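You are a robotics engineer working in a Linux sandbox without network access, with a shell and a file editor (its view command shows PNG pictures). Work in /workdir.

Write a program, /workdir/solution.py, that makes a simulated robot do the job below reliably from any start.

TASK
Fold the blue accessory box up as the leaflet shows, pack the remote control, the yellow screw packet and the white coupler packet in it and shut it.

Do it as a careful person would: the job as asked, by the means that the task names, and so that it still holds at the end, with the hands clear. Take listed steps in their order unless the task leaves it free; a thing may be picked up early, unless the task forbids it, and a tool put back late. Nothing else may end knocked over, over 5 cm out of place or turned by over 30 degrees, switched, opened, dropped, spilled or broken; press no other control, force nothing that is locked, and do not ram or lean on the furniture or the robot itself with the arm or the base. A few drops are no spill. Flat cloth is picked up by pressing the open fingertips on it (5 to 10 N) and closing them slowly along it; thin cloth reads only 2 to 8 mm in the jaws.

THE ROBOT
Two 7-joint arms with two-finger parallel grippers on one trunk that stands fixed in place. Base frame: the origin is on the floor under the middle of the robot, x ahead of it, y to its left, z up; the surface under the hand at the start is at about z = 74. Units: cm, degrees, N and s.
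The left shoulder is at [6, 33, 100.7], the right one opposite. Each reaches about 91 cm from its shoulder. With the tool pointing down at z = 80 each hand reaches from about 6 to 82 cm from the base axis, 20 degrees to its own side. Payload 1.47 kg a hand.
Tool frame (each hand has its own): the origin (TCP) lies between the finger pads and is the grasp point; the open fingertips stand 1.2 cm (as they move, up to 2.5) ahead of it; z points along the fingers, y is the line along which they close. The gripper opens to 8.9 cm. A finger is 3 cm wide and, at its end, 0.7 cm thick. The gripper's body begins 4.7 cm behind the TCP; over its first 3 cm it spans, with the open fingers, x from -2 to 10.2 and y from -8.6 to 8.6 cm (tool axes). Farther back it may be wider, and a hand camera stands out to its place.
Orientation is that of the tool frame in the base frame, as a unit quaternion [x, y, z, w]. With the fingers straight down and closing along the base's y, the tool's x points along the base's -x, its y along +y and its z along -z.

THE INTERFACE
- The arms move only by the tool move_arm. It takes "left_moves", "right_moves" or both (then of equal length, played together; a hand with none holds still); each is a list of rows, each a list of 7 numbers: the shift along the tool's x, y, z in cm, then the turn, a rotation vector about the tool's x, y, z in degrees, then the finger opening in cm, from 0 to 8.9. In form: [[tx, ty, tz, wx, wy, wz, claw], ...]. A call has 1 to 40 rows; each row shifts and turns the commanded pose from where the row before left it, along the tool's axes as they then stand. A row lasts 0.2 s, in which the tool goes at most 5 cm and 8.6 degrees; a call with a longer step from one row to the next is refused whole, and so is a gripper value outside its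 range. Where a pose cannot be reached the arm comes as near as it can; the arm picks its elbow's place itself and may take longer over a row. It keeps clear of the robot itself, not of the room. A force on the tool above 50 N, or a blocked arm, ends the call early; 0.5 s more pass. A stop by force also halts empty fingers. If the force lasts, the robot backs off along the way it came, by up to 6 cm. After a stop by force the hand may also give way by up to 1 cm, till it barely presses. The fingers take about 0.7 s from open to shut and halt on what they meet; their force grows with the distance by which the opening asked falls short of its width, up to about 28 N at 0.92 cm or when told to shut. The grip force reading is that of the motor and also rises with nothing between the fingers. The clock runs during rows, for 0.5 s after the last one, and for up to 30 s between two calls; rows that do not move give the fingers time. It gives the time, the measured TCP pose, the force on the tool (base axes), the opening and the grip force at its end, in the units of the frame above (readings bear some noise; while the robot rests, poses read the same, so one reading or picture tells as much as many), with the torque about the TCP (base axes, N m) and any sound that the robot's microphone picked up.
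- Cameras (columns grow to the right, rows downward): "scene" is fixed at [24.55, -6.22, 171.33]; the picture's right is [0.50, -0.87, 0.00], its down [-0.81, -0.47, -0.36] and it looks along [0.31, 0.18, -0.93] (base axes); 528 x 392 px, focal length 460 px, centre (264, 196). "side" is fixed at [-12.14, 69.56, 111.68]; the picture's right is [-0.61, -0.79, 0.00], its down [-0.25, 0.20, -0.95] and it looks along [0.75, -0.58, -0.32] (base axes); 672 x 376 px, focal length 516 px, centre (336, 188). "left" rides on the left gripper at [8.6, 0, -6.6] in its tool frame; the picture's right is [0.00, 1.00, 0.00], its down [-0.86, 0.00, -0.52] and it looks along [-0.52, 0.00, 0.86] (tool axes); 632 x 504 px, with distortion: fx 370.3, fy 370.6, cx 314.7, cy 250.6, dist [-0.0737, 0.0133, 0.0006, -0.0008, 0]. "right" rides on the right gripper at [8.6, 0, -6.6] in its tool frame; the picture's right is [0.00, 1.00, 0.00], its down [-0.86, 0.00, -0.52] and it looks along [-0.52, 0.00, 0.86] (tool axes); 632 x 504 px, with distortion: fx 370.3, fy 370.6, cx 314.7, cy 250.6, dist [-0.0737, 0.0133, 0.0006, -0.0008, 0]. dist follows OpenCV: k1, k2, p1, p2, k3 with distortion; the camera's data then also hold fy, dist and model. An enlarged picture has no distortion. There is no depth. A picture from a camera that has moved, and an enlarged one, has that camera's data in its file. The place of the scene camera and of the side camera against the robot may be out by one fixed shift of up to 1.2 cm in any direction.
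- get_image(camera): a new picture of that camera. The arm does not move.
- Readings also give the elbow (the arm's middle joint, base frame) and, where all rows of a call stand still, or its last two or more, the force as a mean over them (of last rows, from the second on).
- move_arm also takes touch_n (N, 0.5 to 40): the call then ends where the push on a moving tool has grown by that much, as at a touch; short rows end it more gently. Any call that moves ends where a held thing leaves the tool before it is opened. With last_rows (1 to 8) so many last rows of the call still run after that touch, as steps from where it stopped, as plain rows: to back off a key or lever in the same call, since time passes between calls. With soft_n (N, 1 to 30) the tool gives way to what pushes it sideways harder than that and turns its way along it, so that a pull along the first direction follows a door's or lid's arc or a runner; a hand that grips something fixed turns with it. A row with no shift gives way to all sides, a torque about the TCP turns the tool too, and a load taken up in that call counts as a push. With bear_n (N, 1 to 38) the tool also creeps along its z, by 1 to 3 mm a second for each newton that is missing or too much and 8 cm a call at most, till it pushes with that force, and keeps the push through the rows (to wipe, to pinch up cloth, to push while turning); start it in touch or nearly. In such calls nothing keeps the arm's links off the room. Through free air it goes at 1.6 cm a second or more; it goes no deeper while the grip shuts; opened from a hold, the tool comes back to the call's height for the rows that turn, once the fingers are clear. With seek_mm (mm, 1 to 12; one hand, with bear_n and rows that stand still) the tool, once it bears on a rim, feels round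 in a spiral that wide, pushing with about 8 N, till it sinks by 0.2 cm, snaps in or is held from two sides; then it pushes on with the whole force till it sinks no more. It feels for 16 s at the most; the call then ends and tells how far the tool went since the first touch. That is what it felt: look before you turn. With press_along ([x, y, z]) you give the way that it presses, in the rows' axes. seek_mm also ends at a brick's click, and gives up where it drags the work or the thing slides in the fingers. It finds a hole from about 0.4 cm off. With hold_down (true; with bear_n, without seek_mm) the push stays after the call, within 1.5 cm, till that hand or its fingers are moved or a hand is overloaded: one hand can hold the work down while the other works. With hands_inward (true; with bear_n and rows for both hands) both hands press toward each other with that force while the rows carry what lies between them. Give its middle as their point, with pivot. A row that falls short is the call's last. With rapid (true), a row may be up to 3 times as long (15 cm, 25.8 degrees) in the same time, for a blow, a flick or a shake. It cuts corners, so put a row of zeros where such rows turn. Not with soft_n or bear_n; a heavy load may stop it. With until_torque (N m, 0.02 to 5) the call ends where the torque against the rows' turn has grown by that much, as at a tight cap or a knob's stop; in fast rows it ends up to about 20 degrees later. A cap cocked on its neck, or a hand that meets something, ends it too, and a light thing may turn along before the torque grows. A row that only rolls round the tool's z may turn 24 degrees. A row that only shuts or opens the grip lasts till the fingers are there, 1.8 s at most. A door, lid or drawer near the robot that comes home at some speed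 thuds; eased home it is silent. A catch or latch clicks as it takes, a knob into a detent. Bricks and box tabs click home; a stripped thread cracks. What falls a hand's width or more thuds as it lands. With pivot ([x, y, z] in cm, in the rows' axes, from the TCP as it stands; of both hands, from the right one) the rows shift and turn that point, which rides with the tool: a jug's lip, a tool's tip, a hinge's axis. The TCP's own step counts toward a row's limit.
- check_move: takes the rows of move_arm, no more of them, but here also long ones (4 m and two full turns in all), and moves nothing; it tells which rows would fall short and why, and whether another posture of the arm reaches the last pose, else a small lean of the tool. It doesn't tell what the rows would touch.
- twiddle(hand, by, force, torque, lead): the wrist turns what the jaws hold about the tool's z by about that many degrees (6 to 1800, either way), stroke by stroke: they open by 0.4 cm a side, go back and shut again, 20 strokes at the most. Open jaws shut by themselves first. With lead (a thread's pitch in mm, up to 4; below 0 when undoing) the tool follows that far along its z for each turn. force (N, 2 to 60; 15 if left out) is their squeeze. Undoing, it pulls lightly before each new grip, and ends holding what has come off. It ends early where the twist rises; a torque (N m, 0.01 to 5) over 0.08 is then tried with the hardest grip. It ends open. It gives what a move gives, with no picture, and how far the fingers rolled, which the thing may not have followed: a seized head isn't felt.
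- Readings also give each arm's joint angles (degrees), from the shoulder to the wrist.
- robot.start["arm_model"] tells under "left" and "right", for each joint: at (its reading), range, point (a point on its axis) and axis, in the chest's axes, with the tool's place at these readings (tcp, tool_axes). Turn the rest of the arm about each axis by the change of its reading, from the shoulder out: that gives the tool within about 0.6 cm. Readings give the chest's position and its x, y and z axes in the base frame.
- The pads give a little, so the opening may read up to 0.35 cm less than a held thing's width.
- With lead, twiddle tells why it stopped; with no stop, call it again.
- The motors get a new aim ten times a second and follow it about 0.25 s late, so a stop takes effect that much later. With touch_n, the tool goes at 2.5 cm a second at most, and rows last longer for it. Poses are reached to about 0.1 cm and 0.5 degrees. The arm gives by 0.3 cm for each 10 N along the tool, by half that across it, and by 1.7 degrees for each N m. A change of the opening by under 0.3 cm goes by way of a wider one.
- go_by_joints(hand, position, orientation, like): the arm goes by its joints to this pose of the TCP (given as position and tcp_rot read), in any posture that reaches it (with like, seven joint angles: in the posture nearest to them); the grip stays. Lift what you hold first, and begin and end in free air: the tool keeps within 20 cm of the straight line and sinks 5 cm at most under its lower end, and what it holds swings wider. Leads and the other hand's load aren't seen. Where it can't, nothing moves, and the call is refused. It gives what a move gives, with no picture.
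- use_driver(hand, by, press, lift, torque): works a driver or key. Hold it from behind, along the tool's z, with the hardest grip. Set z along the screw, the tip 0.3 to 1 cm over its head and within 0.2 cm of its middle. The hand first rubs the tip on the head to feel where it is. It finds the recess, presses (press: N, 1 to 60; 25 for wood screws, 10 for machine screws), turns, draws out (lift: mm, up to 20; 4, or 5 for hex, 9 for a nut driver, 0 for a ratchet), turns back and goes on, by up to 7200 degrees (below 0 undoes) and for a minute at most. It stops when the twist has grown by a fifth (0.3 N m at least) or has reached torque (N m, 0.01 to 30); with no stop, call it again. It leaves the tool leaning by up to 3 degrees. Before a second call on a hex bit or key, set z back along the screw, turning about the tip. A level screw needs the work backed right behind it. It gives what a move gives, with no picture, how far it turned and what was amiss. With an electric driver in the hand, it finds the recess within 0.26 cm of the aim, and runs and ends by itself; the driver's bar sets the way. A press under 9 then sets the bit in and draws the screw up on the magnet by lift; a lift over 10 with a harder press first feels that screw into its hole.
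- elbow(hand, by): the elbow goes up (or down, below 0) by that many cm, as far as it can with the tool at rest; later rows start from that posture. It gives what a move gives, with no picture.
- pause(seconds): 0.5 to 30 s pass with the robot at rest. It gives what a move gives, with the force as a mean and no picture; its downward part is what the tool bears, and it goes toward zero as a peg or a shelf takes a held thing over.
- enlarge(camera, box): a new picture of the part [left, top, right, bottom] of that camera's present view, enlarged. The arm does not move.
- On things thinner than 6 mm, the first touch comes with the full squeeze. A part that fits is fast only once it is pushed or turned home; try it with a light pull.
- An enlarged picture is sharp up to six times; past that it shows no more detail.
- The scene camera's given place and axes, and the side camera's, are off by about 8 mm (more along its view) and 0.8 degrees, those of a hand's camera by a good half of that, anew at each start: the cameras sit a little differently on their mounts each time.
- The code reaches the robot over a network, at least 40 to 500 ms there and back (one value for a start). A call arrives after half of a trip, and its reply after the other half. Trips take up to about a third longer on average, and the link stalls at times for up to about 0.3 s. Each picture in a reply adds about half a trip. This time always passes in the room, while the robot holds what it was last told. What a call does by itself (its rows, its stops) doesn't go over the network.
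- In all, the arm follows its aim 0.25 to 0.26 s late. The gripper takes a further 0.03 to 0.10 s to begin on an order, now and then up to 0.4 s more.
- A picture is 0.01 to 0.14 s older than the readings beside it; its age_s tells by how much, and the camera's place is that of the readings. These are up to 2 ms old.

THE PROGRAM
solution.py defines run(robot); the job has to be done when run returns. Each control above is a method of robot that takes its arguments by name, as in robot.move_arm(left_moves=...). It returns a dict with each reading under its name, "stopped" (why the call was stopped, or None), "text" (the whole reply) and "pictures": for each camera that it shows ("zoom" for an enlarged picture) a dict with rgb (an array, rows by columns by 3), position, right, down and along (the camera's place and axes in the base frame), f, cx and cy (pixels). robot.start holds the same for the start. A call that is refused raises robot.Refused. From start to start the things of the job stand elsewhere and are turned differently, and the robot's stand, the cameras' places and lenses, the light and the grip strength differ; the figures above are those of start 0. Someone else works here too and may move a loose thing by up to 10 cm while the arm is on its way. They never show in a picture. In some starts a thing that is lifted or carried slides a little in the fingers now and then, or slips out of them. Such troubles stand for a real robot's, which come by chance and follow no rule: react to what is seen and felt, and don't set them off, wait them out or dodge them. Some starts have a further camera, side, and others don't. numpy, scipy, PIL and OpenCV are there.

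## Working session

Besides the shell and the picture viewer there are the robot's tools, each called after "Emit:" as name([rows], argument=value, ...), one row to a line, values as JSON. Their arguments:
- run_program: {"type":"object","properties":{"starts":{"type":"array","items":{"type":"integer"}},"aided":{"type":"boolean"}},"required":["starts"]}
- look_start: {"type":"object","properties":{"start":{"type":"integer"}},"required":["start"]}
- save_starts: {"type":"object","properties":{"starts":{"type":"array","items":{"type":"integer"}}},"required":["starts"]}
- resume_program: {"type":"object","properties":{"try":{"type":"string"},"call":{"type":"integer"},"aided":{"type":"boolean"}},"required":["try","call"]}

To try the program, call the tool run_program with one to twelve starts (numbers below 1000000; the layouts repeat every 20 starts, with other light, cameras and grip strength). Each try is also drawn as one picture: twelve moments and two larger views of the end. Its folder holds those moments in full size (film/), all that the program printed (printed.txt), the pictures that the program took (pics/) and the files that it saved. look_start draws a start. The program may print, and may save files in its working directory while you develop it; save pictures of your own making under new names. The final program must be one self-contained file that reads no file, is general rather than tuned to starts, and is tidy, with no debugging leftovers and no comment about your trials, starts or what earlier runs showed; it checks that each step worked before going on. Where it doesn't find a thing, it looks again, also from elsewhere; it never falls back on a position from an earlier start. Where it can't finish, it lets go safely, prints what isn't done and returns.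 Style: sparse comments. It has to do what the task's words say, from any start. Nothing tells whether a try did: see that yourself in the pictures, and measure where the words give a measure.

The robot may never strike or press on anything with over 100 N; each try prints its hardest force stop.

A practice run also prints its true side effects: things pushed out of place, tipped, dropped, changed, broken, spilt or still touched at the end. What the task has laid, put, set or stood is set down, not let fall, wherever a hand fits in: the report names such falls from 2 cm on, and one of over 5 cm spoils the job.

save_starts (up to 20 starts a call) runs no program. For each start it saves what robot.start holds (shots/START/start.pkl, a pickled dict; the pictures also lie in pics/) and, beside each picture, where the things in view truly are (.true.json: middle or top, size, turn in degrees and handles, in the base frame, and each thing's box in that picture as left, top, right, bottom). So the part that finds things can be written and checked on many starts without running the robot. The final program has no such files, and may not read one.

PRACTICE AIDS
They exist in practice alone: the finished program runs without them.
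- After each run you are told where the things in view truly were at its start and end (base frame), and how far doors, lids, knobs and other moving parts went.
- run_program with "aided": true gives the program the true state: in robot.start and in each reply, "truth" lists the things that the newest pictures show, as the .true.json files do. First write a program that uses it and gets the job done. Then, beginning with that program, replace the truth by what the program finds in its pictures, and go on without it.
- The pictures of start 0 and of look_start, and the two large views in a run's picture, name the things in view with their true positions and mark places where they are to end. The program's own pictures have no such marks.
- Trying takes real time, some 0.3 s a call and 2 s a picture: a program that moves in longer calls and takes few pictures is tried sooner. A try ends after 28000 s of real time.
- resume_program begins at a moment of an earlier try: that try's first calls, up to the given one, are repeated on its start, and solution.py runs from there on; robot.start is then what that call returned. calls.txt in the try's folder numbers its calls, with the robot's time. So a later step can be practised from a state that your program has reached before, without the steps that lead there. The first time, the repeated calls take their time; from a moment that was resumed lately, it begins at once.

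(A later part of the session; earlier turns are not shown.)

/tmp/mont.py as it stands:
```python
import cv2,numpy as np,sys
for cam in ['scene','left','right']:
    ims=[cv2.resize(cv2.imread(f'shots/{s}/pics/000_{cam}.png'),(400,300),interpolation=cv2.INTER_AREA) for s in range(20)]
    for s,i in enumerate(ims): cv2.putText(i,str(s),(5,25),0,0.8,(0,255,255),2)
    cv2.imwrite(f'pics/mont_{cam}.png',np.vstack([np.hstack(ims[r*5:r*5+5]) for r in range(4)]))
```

```bash
cd /workdir && cat p1.py && cat dev.py && cat solution.py && cat tools/build.sh
```

```text
def blank():
    """Each panel's parent and outline; the outline's closing edge is the crease to the parent."""
    def across(*half):
        return [*half, *[(u, -v) for u, v in half[::-1]]]

    def along(s, *half):
        return [*[(u, s * v) for u, v in half], *[(-u, s * v) for u, v in half[::-1]]]

    ear = [(6.52, 9.5), (6.58, 15.13), (11.65, 15.13), (13, 12.7), (13.24, 9.5)]
    wing = [(13.7, 8.7), (13.8, 9.3), (14.35, 10.97), (15.6, 12.6), (17.1, 13.9), (18.85, 15.03), (22.48, 15.03), (24.75, 8.7)]
    panels = {'floor': (None, across((-6.15, 9.83), (6.15, 9.83))),
              'front': ('floor', across((-6.15, 9.5), (-13.4, 9.5))),
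              'back': ('floor', across((6.15, 9.5), (13.45, 9.5))),
              'lid': ('back', across((13.45, 8.7), (25.4, 8.7))),
              'flap': ('lid', across((25.4, 8.27), (30, 8.22), (31.4, 7.65), (32.03, 6.4)))}
    for s, side in HAND.items():
        panels[side + ' front ear'] = 'front', [(-u, s * v) for u, v in ear]
        panels[side + ' back ear'] = 'back', [(u, s * v) for u, v in ear]
        panels[side + ' wing'] = 'lid', [(u, s * v) for u, v in wing]
        panels[side + ' outer'] = 'floor', along(s, (6.25, 9.83), (6.25, 17.14))
        panels[side + ' rim'] = side + ' outer', along(s, (5.85, 17.14), (5.85, 17.8))
        panels[side + ' inner'] = side + ' rim', along(s, (5.85, 17.8), (5.57, 24.81))
    return panels


class Card:
    """The blank as a tree of convex slabs. Its state is x, y, yaw and a fold angle for each panel."""

    def __init__(self):
        panels = blank()
        self.names = list(panels)
        self.parents = [self.names.index(parent or 'floor') for parent, _ in panels.values()]
        self.outlines = [np.pad(outline, ((0, 0), (0, 1))) for _, outline in panels.values()]
        self.planes, self.painted = np.zeros((len(panels), 10, 4)), np.ones((len(panels), 10), bool)
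        self.planes[:] = 0, 0, 1, CARD / 2
        self.planes[:, 9, 2] = -1
        self.hinges, marks = [], []
        for i, outline in enumerate(self.outlines):
            for k, (a, b) in enumerate(zip(outline, np.roll(outline, -1, 0))):
                out = unit(np.cross(b - a, Z))
                out *= np.sign(out @ (a - outline.mean(0)))
                self.planes[i, k] = *out, out @ a
                beyond = ((a + b) / 2 + 0.05 * out)[:2]
                self.painted[i, k] = any(cv2.pointPolygonTest(np.float32(o[:, :2]), beyond, False) > 0 for o in self.outlines)
                n = max(1, round(np.linalg.norm(b - a) / 0.8))
                marks += [[i, *(a + (b - a) * (j + 0.5) / n + face * Z), *unit(b - a)] for j in range(n) for face in (CARD / 2, -CARD / 2)]
            self.hinges.append(np.cross(Z, out))
        marks = np.array(marks)
        self.owner, self.marks, self.tangents = marks[:, 0].astype(int), marks[:, 1:4], marks[:, 4:]

    def frames(self, state):
        R, t = [rot(Z, state[2])], [np.array([*state[:2], TABLE + CARD / 2])]
        folds = Rot.from_rotvec(self.hinges * state[3:, None], degrees=True).as_matrix()
        for parent, outline, fold in list(zip(self.parents, self.outlines, folds))[1:]:
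            R.append(R[parent] @ fold)
            t.append(t[parent] + (R[parent] - R[-1]) @ outline[0])
        return np.array(R), np.array(t)

    def points(self, state, which=slice(None)):
        R, t = self.frames(state)
        return np.einsum('nij,nj->ni', R[self.owner[which]], self.marks[which]) + t[self.owner[which]]

    def cast(self, R, t, eye, rays):
        """The depth at which each ray first meets the card, and whether the card is blue there."""
        normals = np.einsum('pij,pkj->pki', R, self.planes[..., :3])
        room = self.planes[..., 3] + np.einsum('pki,pi->pk', normals, t - eye)
        slope = (np.float32(rays) @ np.float32(normals.reshape(-1, 3).T)).reshape(len(rays), *room.shape) + np.float32(1e-9)
        depth = np.float32(room) / slope
        enter, leave = np.where(slope < 0, depth, 0), np.where(slope > 0, depth, np.inf).min(2)
        hits = np.where(enter.max(2) < leave, enter.max(2), np.inf)
        n, panel = np.arange(len(rays)), hits.argmin(1)
        return hits[n, panel], self.painted[panel, enter[n, panel].argmax(1)] & np.isfinite(hits[n, panel])

    def match(self, state, view, offset, reach, which=None):
        """Pairs the marks that should lie on a border of the blue with the nearest such border in the picture."""
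        R, t = self.frames(state)
        eye, axes = view.frame(offset)
        points = self.points(state)
        px, depth = view.project(points, offset)
        wanted = (depth > 5) & (px > 3).all(1) & (px < view.size - 4).all(1)
        i = np.flatnonzero(wanted if which is None else wanted & which)
        step = view.project(points[i] + 0.1 * np.einsum('nij,nj->ni', R[self.owner[i]], self.tangents[i]), offset)[0] - px[i]
        normal = step[:, ::-1] * [1, -1] / (np.linalg.norm(step, axis=1, keepdims=True) + 1e-9)
        (d0, blue0), (d1, blue1) = [self.cast(R, t, eye, view.rays(px[i] + k * normal, axes)) for k in (-0.3, 0.3)]
        keep = (blue0 != blue1) & (np.minimum(d0, d1) > depth[i] - 0.5)
        i, normal = i[keep], (normal * np.where(blue0, 1, -1)[:, None])[keep]
        scale = depth[i] / view.f
        offsets = np.maximum(reach / scale, 2)[:, None] * np.linspace(-1, 1, 41)
        blue = view.sample(view.blue, px[i, None] + offsets[..., None] * normal[:, None])
        a, b = blue[:, :-1], blue[:, 1:]
        with np.errstate(all='ignore'):
            crossing = np.where((a > 0) & (b <= 0), offsets[:, :-1] + np.diff(offsets) * a / (a - b), np.inf)
        shift = crossing[np.arange(len(i)), np.abs(crossing).argmin(1)]
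        found = np.isfinite(shift)
        i, normal, scale, shift = i[found], normal[found], scale[found], shift[found]
        tint = view.sample(view.tint, px[i, None] + (shift[:, None] + np.arange(-3, 4))[..., None] * normal[:, None])
        fall = np.nan_to_num(np.diff(tint)).clip(None, -1e-3) ** 2
        shift += fall @ np.arange(-2.5, 3) / fall.sum(1)
        return i, normal * scale[:, None], px[i] + shift[:, None] * normal, np.r_[shift * scale, np.full((~found).sum(), np.inf)]


class View:
    def __init__(self, camera, picture):
        self.camera, self.f, self.centre = camera, picture['f'], np.array([picture['cx'], picture['cy']]) - 0.5
        self.position = np.array(picture['position'], float)
        self.axes = np.column_stack([picture['right'], picture['down'], picture['along']])
        rgb = np.float32(picture['rgb'])
        if 'dist' in picture:
            K = [np.array([[self.f, 0, self.centre[0]], [0, fy, self.centre[1]], [0, 0, 1]]) for fy in (picture['fy'], self.f)]
            rgb = cv2.undistort(rgb, K[0], np.array(picture['dist'], float), None, K[1])
        self.rgb, self.size = cv2.GaussianBlur(rgb, (0, 0), 0.6), np.array(rgb.shape[1::-1])
        r, g, b = np.moveaxis(self.rgb, 2, 0)
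        self.blue = np.minimum(b - r, 2.5 * (b - g)) / (r + g + b + 40) - 0.08
        self.tint = b - r
        wood = (g < 0.9 * r) & (g > 0.62 * r) & (b < 0.85 * g) & (b > 0.35 * r)
        self.light = np.percentile(r[wood], 60) if wood.mean() > 0.02 else 170

    def frame(self, offset):
        return self.position + self.axes @ offset[:3], self.axes @ Rot.from_rotvec(offset[3:], degrees=True).as_matrix()

    def project(self, points, offset):
        eye, axes = self.frame(offset)
        p = (points - eye) @ axes
        return self.centre + self.f * p[..., :2] / np.maximum(p[..., 2:], 1e-3), p[..., 2]

    def rays(self, px, axes):
        return np.pad((px - self.centre) / self.f, ((0, 0), (0, 1)), constant_values=1) @ axes.T

    def sample(self, image, px):
        if not px.size:
            return np.zeros(px.shape[:2] + image.shape[2:])
        return cv2.remap(image, np.float32(px), None, cv2.INTER_LINEAR, borderValue=(np.nan,) * 3)


CAMERAS = ['scene', 'left', 'right']
MOUNT_SPREAD = [[1, 1, 1.5, 0.8, 0.8, 0.8]] + 2 * [[0.4, 0.4, 0.4, 0.45, 0.45, 0.45]]


class Tracker:
    """Keeps the card's state and the cameras' mounting errors, fitted to pictures."""

    def __init__(self):
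        self.card = Card()
        self.state, self.offsets = np.zeros(3 + len(self.card.names)), np.zeros((3, 6))

    def index(self, panel):
        return 3 + self.card.names.index(panel)

    def __getitem__(self, panel):
        return self.state[self.index(panel)]

    def __setitem__(self, panel, angle):
        self.state[self.index(panel)] = angle

    def offset(self, view):
        return self.offsets[CAMERAS.index(view.camera)]

    def support(self, views, reach, state=None, which=None):
        state = self.state if state is None else state
        misses = np.concatenate([self.card.match(state, v, self.offset(v), reach, which)[3] for v in views])
        return np.clip(1 - (misses / reach) ** 2, 0, 1).sum()

    def search(self, view):
        """Slides and turns the card's silhouette over a plan view of the blue."""
        grid = np.stack([*np.meshgrid(np.arange(0, 110, 0.5), np.arange(-50, 70, 0.5)), np.full((240, 220), TABLE)], -1)
        blue = np.float32(view.sample(view.blue, view.project(grid, self.offset(view))[0]) > 0)
        eye, best = view.frame(self.offset(view))[0], (-np.inf,)
        for yaw in range(-60, 61, 3):
            shape = np.zeros((141, 141), np.float32)
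            for outline, R, t in zip(self.card.outlines, *self.card.frames(np.r_[self.state[:2], yaw, self.state[3:]])):
                p = outline @ R.T + t - eye
                p = (eye + p * (TABLE - eye[2]) / p[:, 2:])[:, :2] - self.state[:2]
                cv2.fillPoly(shape, [np.int32(np.round(2 * p + 70))], 1)
            score = cv2.filter2D(blue, -1, 2 * shape - cv2.dilate(shape, np.ones((7, 7))), borderType=cv2.BORDER_CONSTANT) / shape.sum()
            best = max(best, (score.max(), *grid.reshape(-1, 3)[score.argmax(), :2], yaw))
        if best[0] > 0.3:
            self.state[:3] = best[1:]
        return best[0] > 0.3

    def sweep(self, views, panel, angles):
        """Takes the angle of a panel that the pictures support best."""
        riders = [self.card.names.index(panel)]
        for i, parent in enumerate(self.card.parents):
            riders += [i] * (parent in riders)

        def support(angle):
            self[panel] = angle
            return self.support(views, 0.4, which=np.isin(self.card.owner, riders))
        self[panel] = max(angles, key=support)

    def fit(self, views, spread, reach=1.0, calibrate=False):
        """Robust Gauss-Newton fit; spread tells how far each part of the state may be off."""
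        n = len(self.state)
        spread = np.r_[spread, np.ravel(MOUNT_SPREAD) * calibrate]
        prior = np.r_[self.state, np.zeros(self.offsets.size)]
        free = np.flatnonzero(spread)
        for reach in np.r_[np.geomspace(reach, 0.25, 6), 0.25]:
            pairs = [(v, *self.card.match(self.state, v, self.offset(v), reach)[:3]) for v in views]

            def misses(x):
                points, offsets = self.card.points(x[:n]), x[n:].reshape(3, 6)
                return np.concatenate([((v.project(points[i], offsets[CAMERAS.index(v.camera)])[0] - px) * normal).sum(1)
                                       for v, i, normal, px in pairs])
            x = np.r_[self.state, self.offsets.ravel()]
            r = misses(x)
            J = np.column_stack([(misses(x + 1e-3 * np.eye(len(x))[k]) - r) / 1e-3 for k in free])
            change = np.zeros(len(free))
            for k in (1, 0.5, 0.3):
                w = 1 / ((r + J @ change) ** 2 + (k * reach) ** 2) / 4
                H = J.T @ (J * w[:, None]) + np.diag(spread[free] ** -2.0)
                change = np.linalg.solve(H, (prior - x)[free] / spread[free] ** 2 - J.T @ (w * r))
            x[free] += change
            self.state, self.offsets = x[:n], x[n:].reshape(3, 6)
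        self.doubt = np.zeros(len(x))
        self.doubt[free] = np.sqrt(np.diag(np.linalg.inv(H)))
        self.shares = [np.mean(np.abs(np.r_[self.card.match(self.state, v, self.offset(v), 0.3)[3], 1]) < 0.2) for v in views]
        return min(self.shares) if calibrate else max(self.shares)

    def find(self, view, name, near, radius, floors):
        """Middle of the underside and direction of one of the goods, lying level on one of the floors."""
        length, width, height = GOODS[name]
        offset, steps = self.offset(view), np.arange(-radius - 7, radius + 7, 0.4)
        plan = np.stack([*np.meshgrid(steps, steps), np.zeros(2 * steps.shape)], -1)
        grid = plan + [*near[:2], floors[0] + height]
        colour = np.float32(colour_of(name, view.sample(view.rgb, view.project(grid, offset)[0]), view.light))
        face, best = width * (1 if 'remote' in name else 0.72), (0,)
        for az in range(0, 180, 10):
            a, b = np.meshgrid(*2 * [0.4 * np.arange(-18, 19)])
            out = np.maximum(abs(a * cos(az) + b * sin(az)) - length / 2, abs(b * cos(az) - a * sin(az)) - face / 2)
            inside, ring = out < 0, (out > 0.3) & (out < 1.3)
            score = cv2.filter2D(colour, -1, inside / inside.sum() - ring / ring.sum()) * (np.linalg.norm(plan, axis=2) < radius)
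            best = max(best, (score.max(), *grid.reshape(-1, 3)[score.argmax(), :2], az))
        if best[0] < 0.35:
            return None
        ticks = np.linspace(-0.42, 0.42, 10)
        border = np.array([[[t * length, s * width / 2, 0, s] for t in ticks] for s in (1, -1)] +
                          [[[s * length / 2, t * width, s, 0] for t in ticks] for s in (1, -1)]).reshape(-1, 4)
        x, y, az = best[1:]
        for shift, turn, blur in ((1.4, 9, 0.2), (0.3, 2, 0.1)):
            k = np.linspace(-1, 1, 13)
            tries = np.stack(np.meshgrid(x + shift * k, y + shift * k, az + turn * k[::2], floors), -1).reshape(-1, 4)
            sides = []
            for sign in (1, -1):
                p = (border[:, :2] + sign * blur * border[:, 2:]) @ [1, 1j] * np.exp(1j * np.radians(tries[:, 2:3]))
                p = np.stack([p.real + tries[:, :1], p.imag + tries[:, 1:2], 0 * p.real + tries[:, 3:] + height], -1)
                sides.append(view.sample(view.rgb, view.project(p, offset)[0]))
            contrast = np.log1p(np.nan_to_num(np.linalg.norm(sides[0] - sides[1], axis=2)) / 15).mean(1)
            x, y, az, z = tries[contrast.argmax()]
        self.quality = best[0], contrast.max()
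        return np.array([x, y, z, az])


def colour_of(name, rgb, light):
    r, g, b = np.moveaxis(rgb, 2, 0)
    high, low = rgb.max(2), rgb.min(2)
    if 'yellow' in name:
        return (g - b > 0.45 * (high + 10)) & (g > 0.68 * r)
    if 'white' in name:
        return (low > 0.82 * light) & (low > 0.72 * high)
    return (high < 0.52 * light) & (high - low < 0.25 * high + 6)


import sys, cv2, pickle, os, time, glob, json; sys.path.insert(0,'/workdir')
from main import *
import main
np.set_printoptions(precision=2, suppress=True, linewidth=200)
KEY={'fw':'front','bw':'back','l':'lid','tf':'flap'}
for c,h in(('l','left'),('r','right')): KEY.update({c+'fe':h+' front ear',c+'be':h+' back ear',c+'lw':h+' wing',c+'ow':h+' outer',c+'wt':h+' rim',c+'iw':h+' inner'})
def key(n): return ''.join(w[0] for w in n[19:].split())
class Spy:
    def __init__(s,r): s.r=r; s.start=r.start; s.n=0; s.log=[('start',{},{a:b for a,b in r.start.items() if a not in('pictures','truth')})]; s.Refused=r.Refused; s.tr={}; s.pics=[]; s.t0=time.time()
    def __getattr__(s,k):
        f=getattr(s.r,k)
        def g(**kw):
            s.n+=1; o=f(**kw)
            if k not in('get_image','enlarge'):
                s.log.append((k,kw,{a:b for a,b in o.items() if a not in('pictures','truth')},s.n)); s.tr={}
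                e=[l for l in o['text'].split('\n') if not l.startswith(('stops so far','t:','left_','right_','chest','left joints','right joints'))]
                if e: print('   >>',s.n,' '.join(e).replace('out of reach, approached as far as the arm can','short').replace('; the commanded pose is now the measured one','').replace('the arm would','')[:150])
            else:
                p=dict(next(iter(o['pictures'].values()))); p['rgb']=cv2.imencode('.png',p['rgb'])[1]; s.pics.append((kw['camera'],p))
            s.tr.update({t['name']:t for t in o.get('truth') or []})
            return o
        return g
class Dev(Job):
    peep=False; fix=True; quiet=()
    def __init__(s,robot,n0=0):
        r=Spy(robot); r.n=n0; s.rec=[]; s.mem={}
        if 'scene' not in robot.start.get('pictures',{}): r.start=dict(robot.start,pictures=robot.get_image(camera='scene')['pictures'])
        super().__init__(r)
    def true(s):
        T=s.robot.tr; b=T.get('blue accessory box'); A={KEY[key(n)]:t['now'] for n,t in T.items() if 'now' in t and n.startswith('blue')}
        return (np.r_[b['centre'][:2],b['yaw']+90] if b else None),A
    def look(s,*a,**k):
        s.prior=s.seen.state.copy(); s.robot.pics=s.robot.pics[-1:] if k.get('views') else []
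        return super().look(*a,**k)
    def note(s,tag,h=None,extra=None):
        o=f'[{s.robot.n}] {tag}:'; S=s.seen; inv={v:k for k,v in KEY.items()}
        if extra is None:
            for k in ([h] if h else HAND): o+=f' {HAND[k][0]}{s.at(k,True)[:3].round(1)} F{s.force(k).round()} g{s.opening(k):.2f}'
            if s.peep and (s.peep is True or tag in s.peep): s.robot.get_image(camera='scene')
            P,A=s.true(); ch={k:v for k,v in A.items() if abs(v-s.mem.get(k,0))>2.5}; s.mem.update(ch)
            o+=' '+' '.join(f'{inv[k]}={v:.0f}' for k,v in ch.items())
            if P is not None and abs(P-S.state[:3]).max()>0.6: o+=f' box{(P-S.state[:3]).round(1)}'
            if tag not in s.quiet: print(o)
            return
        P,A=s.true(); T=dict(s.robot.tr)
        s.rec.append(dict(tag=tag,n=s.robot.n,pics=s.robot.pics,truth=T,prior=getattr(s,'prior',None),state=S.state.copy(),offsets=S.offsets.copy(),extra=extra,goods=dict(s.goods),
                          p=dict(s.p),R=dict(s.R),gap=dict(s.gap))); s.robot.pics=[]
        if tag in('look','survey'):
            o+=f' {S.state[:3].round(1)} sh{np.round(S.shares,1)}'
            if P is not None:
                e=S.state[:3]-P; o+=f' e{e.round(2)}'
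                if s.fix and (abs(e[:2]).max()>0.6 or abs(e[2])>2): o+=' FIXED'; S.state[:3]=P; s.adopt()
            for k in S.card.names[1:]:
                if k in A and (k in extra or abs(A[k]-S[k])>(2 if k in('front','back') else 5)) or k in extra: o+=f' {inv[k]}={S[k]:.1f}/{A.get(k,np.nan):.0f}'
                if s.fix and k in A and abs(A[k]-S[k])>(4 if k in('front','back') else 9): o+='!'; S[k]=A[k]
            s.mem.update(A)
        else:
            for name,place,*_ in ([(n,s.goods.get(n)) for n in GOODS] if tag=='goods' else [extra]):
                t=T.get(name); o+=f' {name[:3]}'
                if place is None: o+=' NONE'
                elif tag in('held','stowed'): o+=f' {s.local(place[:3]).round(2)} az{place[3]-S.state[2]:.0f}'
                if t:
                    g=np.r_[t['centre'][:2],t['foot_top_z'][0],t['yaw']+90]
                    if place is None: o+=str(g)
                    else:
                        e=place-g; e[3]=(e[3]+90)%180-90; o+=f' e{e.round(1)}'
                        if s.fix and tag!='held' and (abs(e[:3]).max()>(2 if tag=='goods' else 0.6) or abs(e[3])>8): o+=' FIXED'; place[:]=g
                    if t['tilt']: o+=f" tilt{t['tilt']}"
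        print(o)
    def save(s):
        pickle.dump(s.robot.log,open('log.pkl','wb')); pickle.dump(s.rec,open('rec.pkl','wb')); print('t',s.last['t'],'real',round(time.time()-s.robot.t0))
    def restore(s,run,n):
        r=[x for x in pickle.load(open(glob.glob(f'/workdir/runs/{run}_*/rec.pkl')[0],'rb')) if x['n']<=n][-1]
        s.seen.state,s.seen.offsets,s.goods=r['state'],r['offsets'],r['goods']; s.adopt()
        L=[x for x in pickle.load(open(glob.glob(f'/workdir/runs/{run}_*/log.pkl')[0],'rb'))[1:] if x[3]<=n]
        for k in HAND:
            g=[x[1][HAND[k]+'_moves'][-1][6] for x in L if HAND[k]+'_moves' in x[1]]
            if g: s.gap[k]=g[-1]
class Dry(Job):
    def __init__(s,robot):
        super().__init__(robot); s.T=robot.things
        def find(view,name,near,radius,floors):
            t=s.T[name]
            return np.r_[t['centre'][:2],75,t['yaw']+90] if radius>9 else np.r_[near[:2],floors[0],s.seen.state[2]]
        b=s.T['blue accessory box']
        def search(v): s.seen.state[:3]=*b['centre'][:2],b['yaw']+90; return True
        s.seen.find=find; s.seen.search=search; s.seen.fit=lambda *a,**k:1
    def view(s,c): return None
    def close_up(s,p): return None
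    def look(s,*a,**k): return 0
    def opening(s,k):
        g=super().opening(k); return 0.2 if g<0.05 else g+1 if sys._getframe(1).f_code.co_name=='pick' else g
    def bear(s,k,f,*a,**kw):
        s.clicks+=2; return super().bear(k,f,*a,**kw)
def guarded(j,f):
    try: f()
    except GiveUp as e: print('GIVEUP',e)
    finally:
        if hasattr(j,'save'): j.save()
import sys,os; sys.path.insert(0,'/workdir')
from dev import *
def run(robot):
    j=Dry(robot) if os.environ.get('FAKE') else Dev(robot)
    guarded(j,j.work)
cd /workdir; cat p0.py p1.py p2.py p3.py > main.py
```

```bash
cd /workdir; ls runs | tail -20; cat tools/rv.py; cat tools/log.py; cat tools/mont.py; nproc; free -g
```

```text
027_start0
028_start0
029_start0
030_start0
031_start0
032_start0
033_start0
034_start0
035_start0
036_start0
037_start0
038_start0
039_start0
040_start0
041_start0
042_start0
043_start0
044_start0
044_start5
044_start9
# replay recorded looks offline: rv.py RUN [n ...] draws overlays to /tmp/m.png
import sys,glob,pickle,time; sys.path.insert(0,'/workdir')
from dev import *
def load(run): return pickle.load(open(glob.glob(f'/workdir/runs/{run}_*/rec.pkl')[0],'rb'))
def views(r): return [View(c,dict(p,rgb=cv2.imdecode(p['rgb'],1))) for c,p in r['pics']]
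def tracker(r):
    T=Tracker(); T.state=r['state'].copy(); T.offsets=r['offsets'].copy(); return T
def truth(r):
    T=r['truth']; b=T.get('blue accessory box'); return (np.r_[b['centre'][:2],b['yaw']+90] if b else None),{KEY[key(n)]:t['now'] for n,t in T.items() if 'now' in t and n.startswith('blue')}
def draw(T,v,k=1):
    im=cv2.resize(np.uint8(np.clip(v.rgb[...,::-1],0,255)),None,fx=k,fy=k,interpolation=cv2.INTER_CUBIC); o=T.offset(v)
    px,d=v.project(T.card.points(T.state),o)
    for p in px[d>5]:
        if abs(p).max()<5000: cv2.circle(im,tuple(np.int32(((p+.5)*k-.5)*16)),4,(255,0,255),-1,cv2.LINE_AA,4)
    i,n,q,m=T.card.match(T.state,v,o,0.3)
    for p,e in zip(px[i],m[np.isfinite(m)]): cv2.circle(im,tuple(np.int32(((p+.5)*k-.5)*16)),20,(0,255,0) if abs(e)<.08 else (0,255,255) if abs(e)<.16 else (0,0,255),-1,cv2.LINE_AA,4)
    return im
def sheet(ims,cols=3,w=600,h=480,f='/tmp/m.png'):
    o=[]
    for i in ims:
        k=min(w/i.shape[1],h/i.shape[0]); i=cv2.resize(i,None,fx=k,fy=k,interpolation=cv2.INTER_AREA)[:h,:w]; o.append(np.pad(i,((0,h-i.shape[0]),(0,w-i.shape[1]),(0,0))))
    o+=[o[0]*0]*(-len(o)%cols); cv2.imwrite(f,np.vstack([np.hstack(o[i:i+cols]) for i in range(0,len(o),cols)]))
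if __name__=='__main__':
    R=load(sys.argv[1]); ims=[]
    for r in R:
        if str(r['n']) in sys.argv[2:]:
            for v in views(r):
                im=draw(tracker(r),v) if not os.environ.get('RAW') else np.uint8(v.rgb[...,::-1]).copy(); cv2.putText(im,f"{r['n']} {v.camera}",(5,20),0,0.7,(0,255,255),2); ims.append(im)
    sheet(ims,int(os.environ.get('COLS',3)))
import pickle,sys,numpy as np
np.set_printoptions(precision=1,suppress=True,linewidth=200)
L=pickle.load(open(f'/workdir/runs/{sys.argv[1]}/log.pkl','rb'))
for i in range(int(sys.argv[2]),min(len(L),int(sys.argv[3]))):
    k,kw,o=L[i]; print(i,'t%.0f'%o['t'],''.join(h[0] for h in('left','right') if h+'_moves' in kw),*[f"{np.array(o[h+'_position'])} F{np.array(o[h+'_ft_force'])} M{np.array(o[h+'_moment'])*100}" for h in('left','right')])
import cv2,numpy as np,sys
# usage: mont.py out cols width files...
out,cols,w=sys.argv[1],int(sys.argv[2]),int(sys.argv[3])
import os
if os.path.exists(out): os.remove(out)
ims=[]
for f in sys.argv[4:]:
    i=cv2.imread(f); h=int(i.shape[0]*w/i.shape[1]); i=cv2.resize(i,(w,h),interpolation=cv2.INTER_AREA if w<i.shape[1] else cv2.INTER_CUBIC)
    cv2.putText(i,f.split('/')[-1][:-4],(3,14),0,0.5,(0,255,255),1); ims.append(i)
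H=max(i.shape[0] for i in ims)
ims=[np.pad(i,((0,H-i.shape[0]),(0,0),(0,0))) for i in ims]
while len(ims)%cols: ims.append(np.zeros_like(ims[0]))
cv2.imwrite(out,np.vstack([np.hstack(ims[r:r+cols]) for r in range(0,len(ims),cols)]))
2
               total        used        free      shared  buff/cache   available
Mem:               3           0           3           0           0           3
Swap:              0           0           0
```

```bash
cd /workdir && cat runs/044_start0/printed.txt | cut -c1-230 | head -90; ls runs/044_start0 runs/044_start0/film
```

```text
[17] survey: [38.7 15.7  1.3] sh[1.  0.9 0.9 0.9 0.9] e[-0.04  0.11  0.33]
[18] goods: yel e[-0.   0.2  0.   0. ] whi e[0.  0.2 0.  0.7] rem e[-0.2  0.2  0.   0.3]
[20] look: [38.7 15.7  1.3] sh[0.7] e[-0.03  0.1   0.32]
[25] look: [38.7 15.7  1.4] sh[0.7 0.8] e[-0.01  0.09  0.39]
[29] pried: r[-11.7  -7.1   5.4] F[-13.  -4.   7.] g0.00 fw=44 box[ 0.1 -0.1  0.6]
[32] look: [38.7 15.6  1.8] sh[0.7 0.4] e[-0.05  0.02 -0.16] fw=18.3/18
[34] front over: r[-4.6 -7.   4.9] F[-3. -1.  0.] g0.00 fw=117
   >> 36 stopped in row 3 (left hand): the held thing left the tool
[39] look: [38.7 15.6  1.8] sh[0.8 0.7] e[-0.06  0.03 -0.2 ] fw=59.1/59
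[43] pinched: l[-5.9  2.9  3.8] F[ 1. -2.  9.] g0.28 fw=89
[49] back 88: l[ 6.1  3.  16. ] F[-3. -1.  9.] g0.32 fw=9 bw=86 box[ 6.1  0.2 -0.8]
[52] back over: l[16.1  3.1 11.8] F[1. 0. 8.] g0.29 fw=-32 l=3 bw=138 box[10.3  0.4  0.2]
[56] look: [38.6 15.7  2.2] sh[0.7 0.5 0.9] e[0.01 0.08 0.23] bw=60.5/60
[65] look: [42.8 13.8 -0.1] sh[0.4 0.6 0.6] e[-0.01  0.19 -0.07] bw=55.6/55
[67] ear over: r[-3.  -6.3  2.3] F[ 1. -0.  1.] g0.00 rfe=170
   >> 69 stopped in row 13 (right hand): the force on the tool passed its limit at 50 N (the readings are from after the stop)
[70] ear over: r[ 4.9 -6.1  3.1] F[-1. -1.  0.] g0.00 rbe=153 rfe=93 bw=58
[78] look: [43.  14.  -0.1] sh[0.4 0.7 0.6] e[-0.02  0.19 -0.14] rfe=93.5/93 rbe=84.6/83
[83] ears pinched: r[ 0.  -9.4  2.1] F[ 0. -1.  0.] g0.29 fw=69 rbe=93 bw=63
[89] look: [42.1 12.2  8.4] sh[0.6 0.6 0.9] e[0.09 0.13 0.42] fw=87.4/88 bw=83.7/83 rfe=93.5/117! rbe=84.6/113!
[91] ear over: l[-3.2  6.2  2. ] F[4. 3. 2.] g0.00 lfe=172
[94] ear over: l[3.7 6.  2.1] F[-1.  0.  0.] g0.00 lbe=158 lfe=95 box[ 0.1 -0.  -1.4]
[99] look: [42.4 12.3  7.9] sh[0.6 0.6 0.8] e[0.05 0.09 0.92] lfe=94.9/95 lbe=86.0/nan rbe=120.4/114
[104] side 60: l[-2.4 16.6 10.4] F[-0. -1. -0.] g0.00 r[-0.2 -9.6  0.3] F[-4. -2. 18.] g0.53  box[-0.6 -2.5  5.1]
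[106] roll 120: l[-2.4  7.9  5.3] F[0. 0. 0.] g4.68 lbe=86 box[-0.6 -2.5  4.1]
[108] squeezed: l[-2.4  9.5  1.4] F[ 1. -5.  0.] g1.37 lfe=59 lbe=77 box[-0.5 -2.4  4.1]
   >> 109 stopped in row 8 (left hand): the force on the tool passed its limit at 51 N (the readings are from after the stop)
[109] pressed: l[-2.   9.4  0.5] F[-7.  0. 23.] g1.20 lfe=62 box[-0.4 -2.4  4.1]
[111] relaxed: l[-2.   9.4  1.7] F[-1. -0. -0.] g3.00 lfe=75 lbe=87 bw=80 box[-0.3 -2.1  4.1]
[112] squeezed: l[-2.2  9.3  1.3] F[ 2. -4. -0.] g1.32 lfe=67 box[-0.5 -1.9  4.1]
   >> 113 stopped in row 4 (left hand): the force on the tool passed its limit at 83 N (the readings are from after the stop)
[113] pressed: l[-1.8  8.9  0.6] F[-4. -2. 13.] g1.08 lfe=70 box[-0.3 -2.1  4.1]
[115] relaxed: l[-1.8  9.   1.7] F[-1.  0. -1.] g2.98 lfe=75 rfe=114 lbe=99 fw=84 box[-0.4 -1.6  4.1]
[116] squeezed: l[-2.2  9.4  1.3] F[ 1. -3.  0.] g1.21 lfe=70 lbe=86 box[-0.4 -1.5  4.1]
   >> 117 stopped in row 4 (left hand): the force on the tool passed its limit at 53 N (the readings are from after the stop)
[117] pressed: l[-1.8  9.1  0.6] F[-4. -0. 12.] g0.96 lfe=74 box[-0.4 -1.7  4.1]
[119] relaxed: l[-1.9  9.1  1.7] F[-0.  0. -0.] g3.01 lfe=81 rbe=110 bw=76 box[-0.5 -1.2  6.1]
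GIVEUP the left wall did not lock
t 285.4 real 741
runs/044_start0:
calls.txt
film
film.png
log.pkl
pics
printed.txt
rec.pkl
solution.py

runs/044_start0/film:
00_0s.png
01_18s.png
02_39s.png
03_60s.png
04_80s.png
05_101s.png
06_115s.png
07_139s.png
08_174s.png
09_211s.png
10_251s.png
11_285s.png
```

```bash
cd /workdir && cat runs/044_start5/printed.txt | cut -c1-230
```

```text
[17] survey: [34.3 21.6 21.5] sh[0.9 0.9 0.9 0.9 0.9] e[-0.03  0.05 -0.53]
[18] goods: yel e[-0.4 -0.1  0.  -0.3] whi e[-0.5 -0.   0.  -0.7] rem e[-0.6 -0.1  0.  -0.3]
[20] look: [34.3 21.5 21.5] sh[0.6] e[-0.03  0.05 -0.54]
[25] look: [34.3 21.5 21.5] sh[0.6 0.9] e[-0.03  0.01 -0.49]
[30] pried: r[-11.7  -7.1   5. ] F[-17.  -4.   9.] g0.01 fw=41 box[ 0.2 -0.   1.5]
[33] look: [34.4 21.5 22.2] sh[0.6 0.6] e[-0.07 -0.   -0.8 ] fw=16.1/16
[35] front over: r[-4.7 -7.   4.8] F[-3.  1.  0.] g0.01 fw=115 box[0.1 0.  0.8]
   >> 37 stopped in row 3 (left hand): the held thing left the tool
[40] look: [34.4 21.4 22.3] sh[0.6 0.8] e[-0.1  -0.06 -0.73] fw=58.6/58
[44] pinched: l[-6.   2.8  3.9] F[-2.  2. 14.] g0.30 fw=90
[50] back 88: l[ 6.1  3.  16.1] F[-3. -1.  9.] g0.32 fw=10 bw=86 box[ 5.6  2.5 -0.3]
[53] back over: l[16.1  3.2 11.8] F[ 1. -1.  8.] g0.33 fw=-34 l=5 bw=138 box[9.2 4.1 0.7]
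[57] look: [34.1 21.6 22.5] sh[0.7 0.5 0.8] e[-0.03  0.04 -0.54] bw=61.4/61
[66] look: [41.5 14.5 -0.1] sh[0.6 0.5 0.6] e[-0.05  0.07 -0.13] bw=55.9/56
[68] ear over: r[-3.  -6.4  2.2] F[ 4. -2. -0.] g0.01 rfe=172
[71] ear over: r[ 4.7 -6.1  3.1] F[-1.  0.  1.] g0.01 rbe=154 rfe=95 bw=60
[79] look: [41.7 14.5 -0.4] sh[0.6 0.7 0.6] e[-0.03  0.1  -0.39] rfe=96.3/95 rbe=84.8/84
[84] ears pinched: r[-0.2 -9.7  1.5] F[-1. -0.  0.] g0.28 fw=76 rfe=89 rbe=89
[90] look: [41.6 14.4 -0.6] sh[0.7 0.6 0.9] e[-0.1  -0.08 -0.63] fw=89.1/89 bw=84.4/84 rfe=101.2/90!
[92] ear over: l[-3.3  6.6  1.6] F[3. 8. 2.] g0.01 lfe=170 box[0.1 0.2 0.6]
[95] ear over: l[3.7 6.1 1.7] F[-1.  0.  0.] g0.01 lbe=163 lfe=93 box[0.2 0.3 0.6]
[100] look: [41.8 14.5 -0.3] sh[0.7 0.7 0.8] e[-0.01 -0.19 -0.34] lfe=93.2/93 lbe=88.0/89 rfe=85.1/91
[105] side 60: l[-2.3 16.8 10.4] F[0. 1. 0.] g0.01 r[-0.  -9.4  0.3] F[ 0. -2.  5.] g0.31 liw=6 lwt=7 low=57
[107] roll 120: l[-2.4  7.9  5.3] F[-1. -1.  3.] g4.65 lwt=89 liw=33 low=89
   >> 108 stopped in row 6 (left hand): the held thing left the tool
   >> 109 stopped in row 5 (left hand): the held thing left the tool
   >> 110 stopped in row 11 (left hand): the held thing left the tool
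[112] squeezed: l[-2.3  9.5  1.4] F[ 0. -1.  1.] g1.09 lfe=90 liw=110 lwt=69
   >> 113 stopped in row 4 (left hand): the force on the tool passed its limit at 58 N (the readings are from after the stop)
[113] pressed: l[-1.8  9.3  1.2] F[-9.  2. 23.] g1.03  box[ 0.3 -0.2 -0.7]
[115] relaxed: l[-1.7  9.4  1.7] F[-0.  0.  0.] g3.02 liw=106 lwt=73 box[ 0.2 -0.1 -0.7]
[116] squeezed: l[-2.2  9.5  1.4] F[-0. -1.  0.] g0.95 
   >> 117 heard: click, click stopped in row 8 (left hand): the force on the tool passed its limit at 73 N (the readings are from after the stop)
[117] pressed: l[-1.6  9.3  1. ] F[-7.  1. 23.] g0.95 liw=93 lwt=88 box[ 0.5 -0.2 -0.7]
[125] side 60: l[-1.6  9.4  1.8] F[ 1.  1. -2.] g0.96 r[ -2.3 -16.7  10.4] F[-0. -1.  0.] g0.00 riw=6 rwt=7 row=56 box[ 0.6 -0.2 -0.7]
[127] roll 120: r[-2.2 -8.   5.4] F[-1.  0.  2.] g4.68 rwt=92 riw=34 row=90 box[ 0.5 -0.  -0.7]
   >> 128 stopped in row 10 (right hand): the held thing left the tool
   >> 130 heard: click, click stopped in row 9 (right hand): the held thing left the tool
[131] squeezed: r[-2.3 -9.4  1.4] F[-0.  5.  0.] g0.95 riw=100 rwt=80 box[ 0.4  0.1 -0.7]
[141] look: [42.5 25.9 -1.2] sh[0.9] e[ 0.05  0.   -0.21] bw=85.3/nan liw=100.1/93
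[142] goods: yel e[-0.4 -0.1  0.   0. ] whi e[  4.5 -15.8   0.  -88.7] FIXED rem e[-0.6 -0.1  0.  -1. ]
[144] found: yel e[-0.2 -0.1  0.   0. ]
[147] gripped: r[ 17.1 -29.9   2. ] F[ 0. -0. -0.] g4.61 
[150] look: [42.5 25.9 -1.2] sh[0.6 0.5] e[ 0.05 -0.03 -0.17] liw=100.1/93
[150] held: yel [0.89 2.13 9.02] az1 e[-0.  -0.1  0.3  0.3]
[152] down: r[0.7 2.5 1.7] F[ 1. -1.  5.] g4.61 
[157] stowed: yel [0.73 5.75 0.3 ] az177 e[-0.1  0.   0.   0.3]
[159] found: whi e[-0.2 -0.   0.   0.3]
[162] gripped: r[ 17.8 -37.4   1.9] F[-0.  0.  0.] g4.13  box[0.  0.5 1.2]
[166] look: [42.4 26.4 -1. ] sh[0.1 0.1 0.1] e[-0.12  0.   -0.97] rbe=95.3/90
[166] held: whi [ 0.31 -2.95  9.02] az-0 e[-0.3 -0.1 -0.1  0. ]
[168] down: r[ 0.6 -2.4  1.5] F[-0.  0.  5.] g4.13  box[ 0.1 -0.   1. ]
[173] stowed: whi [ 0.4  -6.19  0.3 ] az3 e[-0.2  0.   0.  -0.3]
[175] found: rem e[ -7.2 -10.8   0.   32. ] FIXED
[178] gripped: r[ 16.5 -23.1   2.3] F[-0.  1.  0.] g4.00  box[ 0.  -0.4  1. ]
[181] look: [42.4 26.  -1.1] sh[0.5 0.5] e[ 0.04 -0.   -1.07] liw=100.1/93
[181] held: rem [-1.44  0.62  8.67] az100 e[ -1.7   0.4   0.2 -80. ]
[183] down: r[0.6 0.  1.6] F[ 0. -2.  3.] g4.00  box[0.1 0.  1.1]
[187] stowed: rem [0.08 1.07 0.3 ] az-3 e[-0.5  1.1  0.  -3.3] FIXED
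[190] look: [42.5 26.  -1.1] sh[0.8] e[ 0.05  0.02 -1.13] liw=100.7/93
[192] pinched: l[-6.   3.1  3.5] F[-1.  0.  1.] g0.31 
[195] flap held: r[ 6.9 -4.6 23.6] F[1. 0. 0.] g0.32 l=5
[201] wing over: r[ 5.9 -5.4 14.2] F[-0. -2. -0.] g1.62 rlw=161 l=-2 tf=55
[208] look: [42.6 14.9 -2.8] sh[0.8] e[-0.05  0.07 -0.85] tf=54.2/55 liw=100.7/93 rlw=87.3/87
[210] pinched: r[-6.2 -3.   3.5] F[-0.  0.  0.] g0.27 bw=90
[213] wing over: l[ 5.9  5.6 14.4] F[-0.  1. -0.] g1.60 llw=160
[220] look: [42.4 14.8 -3.2] sh[0.8] e[-0.07  0.06 -0.21] llw=86.5/86 liw=100.7/93
[223] lid: r[-1.6 -1.9 12.9] F[-2.  2.  3.] g4.15 tf=110 l=45 llw=88
[224] lid: r[-2.1 -1.9 11.2] F[1. 2. 3.] g4.34 l=56 box[ 0.9 -0.3  0.2]
[225] lid: r[-2.2 -1.9 10.9] F[-3. -7. 20.] g5.03 tf=104 box[ 1.  -0.3  0.2]
[226] lid: r[-2.7 -2.   8.4] F[2. 1. 2.] g5.57 tf=92 l=73 fw=91 box[ 1.2 -0.3  0.2]
[227] lid down: r[-5.5 -2.   6.4] F[-1. -3. 11.] g7.19 tf=50 l=87 box[ 0.3 -0.3 -0.8]
[231] look: [41.8 14.5 -5. ] sh[0.7] e[-0.59  0.12 -0.01] l=54.6/49 tf=86.9/58! liw=100.7/93
t 560.1 real 1357
```

```bash
cd /workdir && cat runs/044_start9/printed.txt | cut -c1-230 | head -40
```

```text
[17] survey: [53.2 10.  -3.3] sh[1.  0.8 0.9 0.9 0.9] e[ 0.02  0.1  -0.31]
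[18] goods: yel e[-0.2  0.2  0.  -0.3] whi e[-0.1  0.1  0.   0. ] rem e[-0.5  0.2  0.   0. ]
[20] look: [53.2 10.  -3.3] sh[0.7] e[ 0.03  0.09 -0.3 ]
[25] look: [53.4  9.9 -3.2] sh[0.8 0.9] e[-0.01  0.09 -0.17]
[29] pried: r[-11.7  -7.1   5.3] F[-14.  -4.   9.] g0.01 fw=44
[32] look: [53.4  9.9 -2.9] sh[0.7 0.6] e[0.04 0.06 0.11] fw=17.7/18
[34] front over: r[-4.5 -7.1  4.8] F[-3. -1. -0.] g0.01 fw=118
   >> 36 stopped in row 3 (left hand): the held thing left the tool
[39] look: [53.4  9.9 -2.9] sh[0.7 0.8] e[0.02 0.06 0.05] fw=59.8/60
[43] pinched: l[-5.8  2.9  3.8] F[-2.  1.  8.] g0.28 fw=90
[50] back 88: l[ 6.1  3.  16.7] F[-3.  3. 10.] g0.32 fw=11 bw=85 box[ 6.3 -0.3 -1.1]
[53] back over: l[15.9  3.  11.9] F[ 2. -0. 10.] g0.29 fw=-41 l=10 bw=139 lbe=-3 box[ 9.3 -0.4 -0.1]
[58] look: [46.9 10.5 -2.9] sh[0.2 0.4 0.2 0.1] e[11.45 -0.29  0.09] FIXED fw=90.0/-122! bw=69.3/140! l=-7.1/73! lbe=1.0/-8
   >> 59 stopped in row 4 (left hand): the force on the tool passed its limit at 50 N (the readings are from after the stop)
   >> 60 stopped in row 4 (left hand): the force on the tool passed its limit at 57 N (the readings are from after the stop)
[68] look: [45.2 14.1 -0.5] sh[0.2 0.3 0.  0.2] e[-0.83  0.3  -0.54] FIXED fw=102.5/-95! bw=64.9/135! low=4.6/-0 rlw=-5.1/0
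   >> 69 stopped in row 18 (right hand): the force on the tool passed its limit at 54 N (the readings are from after the stop)
   >> 70 stopped in row 6 (right hand): the force on the tool passed its limit at 61 N (the readings are from after the stop)
[70] ear over: r[ -2.  -15.8   2.4] F[-1. -3.  9.] g0.01 fw=-76 rwt=-19 row=30 riw=-9 l=53 rbe=-32 rlw=-4 box[-0.1  0.2 -2. ]
   >> 71 stopped in row 5 (right hand): the force on the tool passed its limit at 62 N (the readings are from after the stop)
[73] ear over: r[ 4.9 -7.   2.2] F[  1. -14.  -0.] g0.01 rfe=92 rlw=-9 l=62 rwt=-12 llw=5 bw=131 box[  0.2   3.5 -16. ]
[82] look: [46.8 20.7 -4.6] sh[0.2 0.  0.  0.2] e[ 0.83  5.76 -0.55] FIXED fw=-90.6/-74! bw=63.1/132! l=86.0/60! rfe=55.1/49 rbe=0.0/nan row=-4.7/14! rwt=-0.8/-12!
   >> 83 stopped in row 18 (right hand): the force on the tool passed its limit at 57 N (the readings are from after the stop)
   >> 84 stopped in row 4 (right hand): the force on the tool passed its limit at 54 N (the readings are from after the stop)
[84] ear over: r[ -4.  -15.3   1.3] F[-1. -5.  8.] g0.01 fw=-66 rwt=-16 rbe=-47 riw=-28 row=50 l=46 rlw=-13 llw=4 bw=136 box[ 0.5  0.  -1. ]
   >> 85 stopped in row 7 (right hand): the force on the tool passed its limit at 51 N (the readings are from after the stop)
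[87] ear over: r[ 5.4 -6.6  2.7] F[  3. -11.  -2.] g0.01 fw=-82 rfe=74 rlw=-16 l=65 rwt=-18 bw=126 riw=-19 box[  0.7   3.2 -14. ]
[96] look: [47.2 20.6 -9. ] sh[0.2 0.1 0.  0.2] e[0.7 4.6 0. ] FIXED fw=-72.4/-68 bw=56.8/124! l=69.9/60! lfe=12.1/0! rfe=50.6/49 rbe=124.3/nan
   >> 97 stopped in row 19 (right hand): the force on the tool passed its limit at 57 N (the readings are from after the stop)
   >> 98 stopped in row 4 (right hand): the force on the tool passed its limit at 65 N (the readings are from after the stop)
[98] ear over: r[ -3.7 -14.3   0.8] F[ 0. -1.  7.] g0.01 fw=-63 rbe=-53 rwt=-17 riw=-36 row=59 l=52 rlw=-13 bw=128 box[0.4 0.3 1. ]
[107] look: [ 46.6  16.7 -10.9] sh[0.2 0.1 0.  0.2] e[-0.1   0.19  0.14] fw=-76.7/-65! bw=60.9/125! l=69.4/56! lbe=4.3/-1 llw=6.8/1 low=7.2/0 rfe=70.3/-18! rbe=53.0/nan row=19.9/30!
GIVEUP the right ears did not stay in
t 252.8 real 588
```

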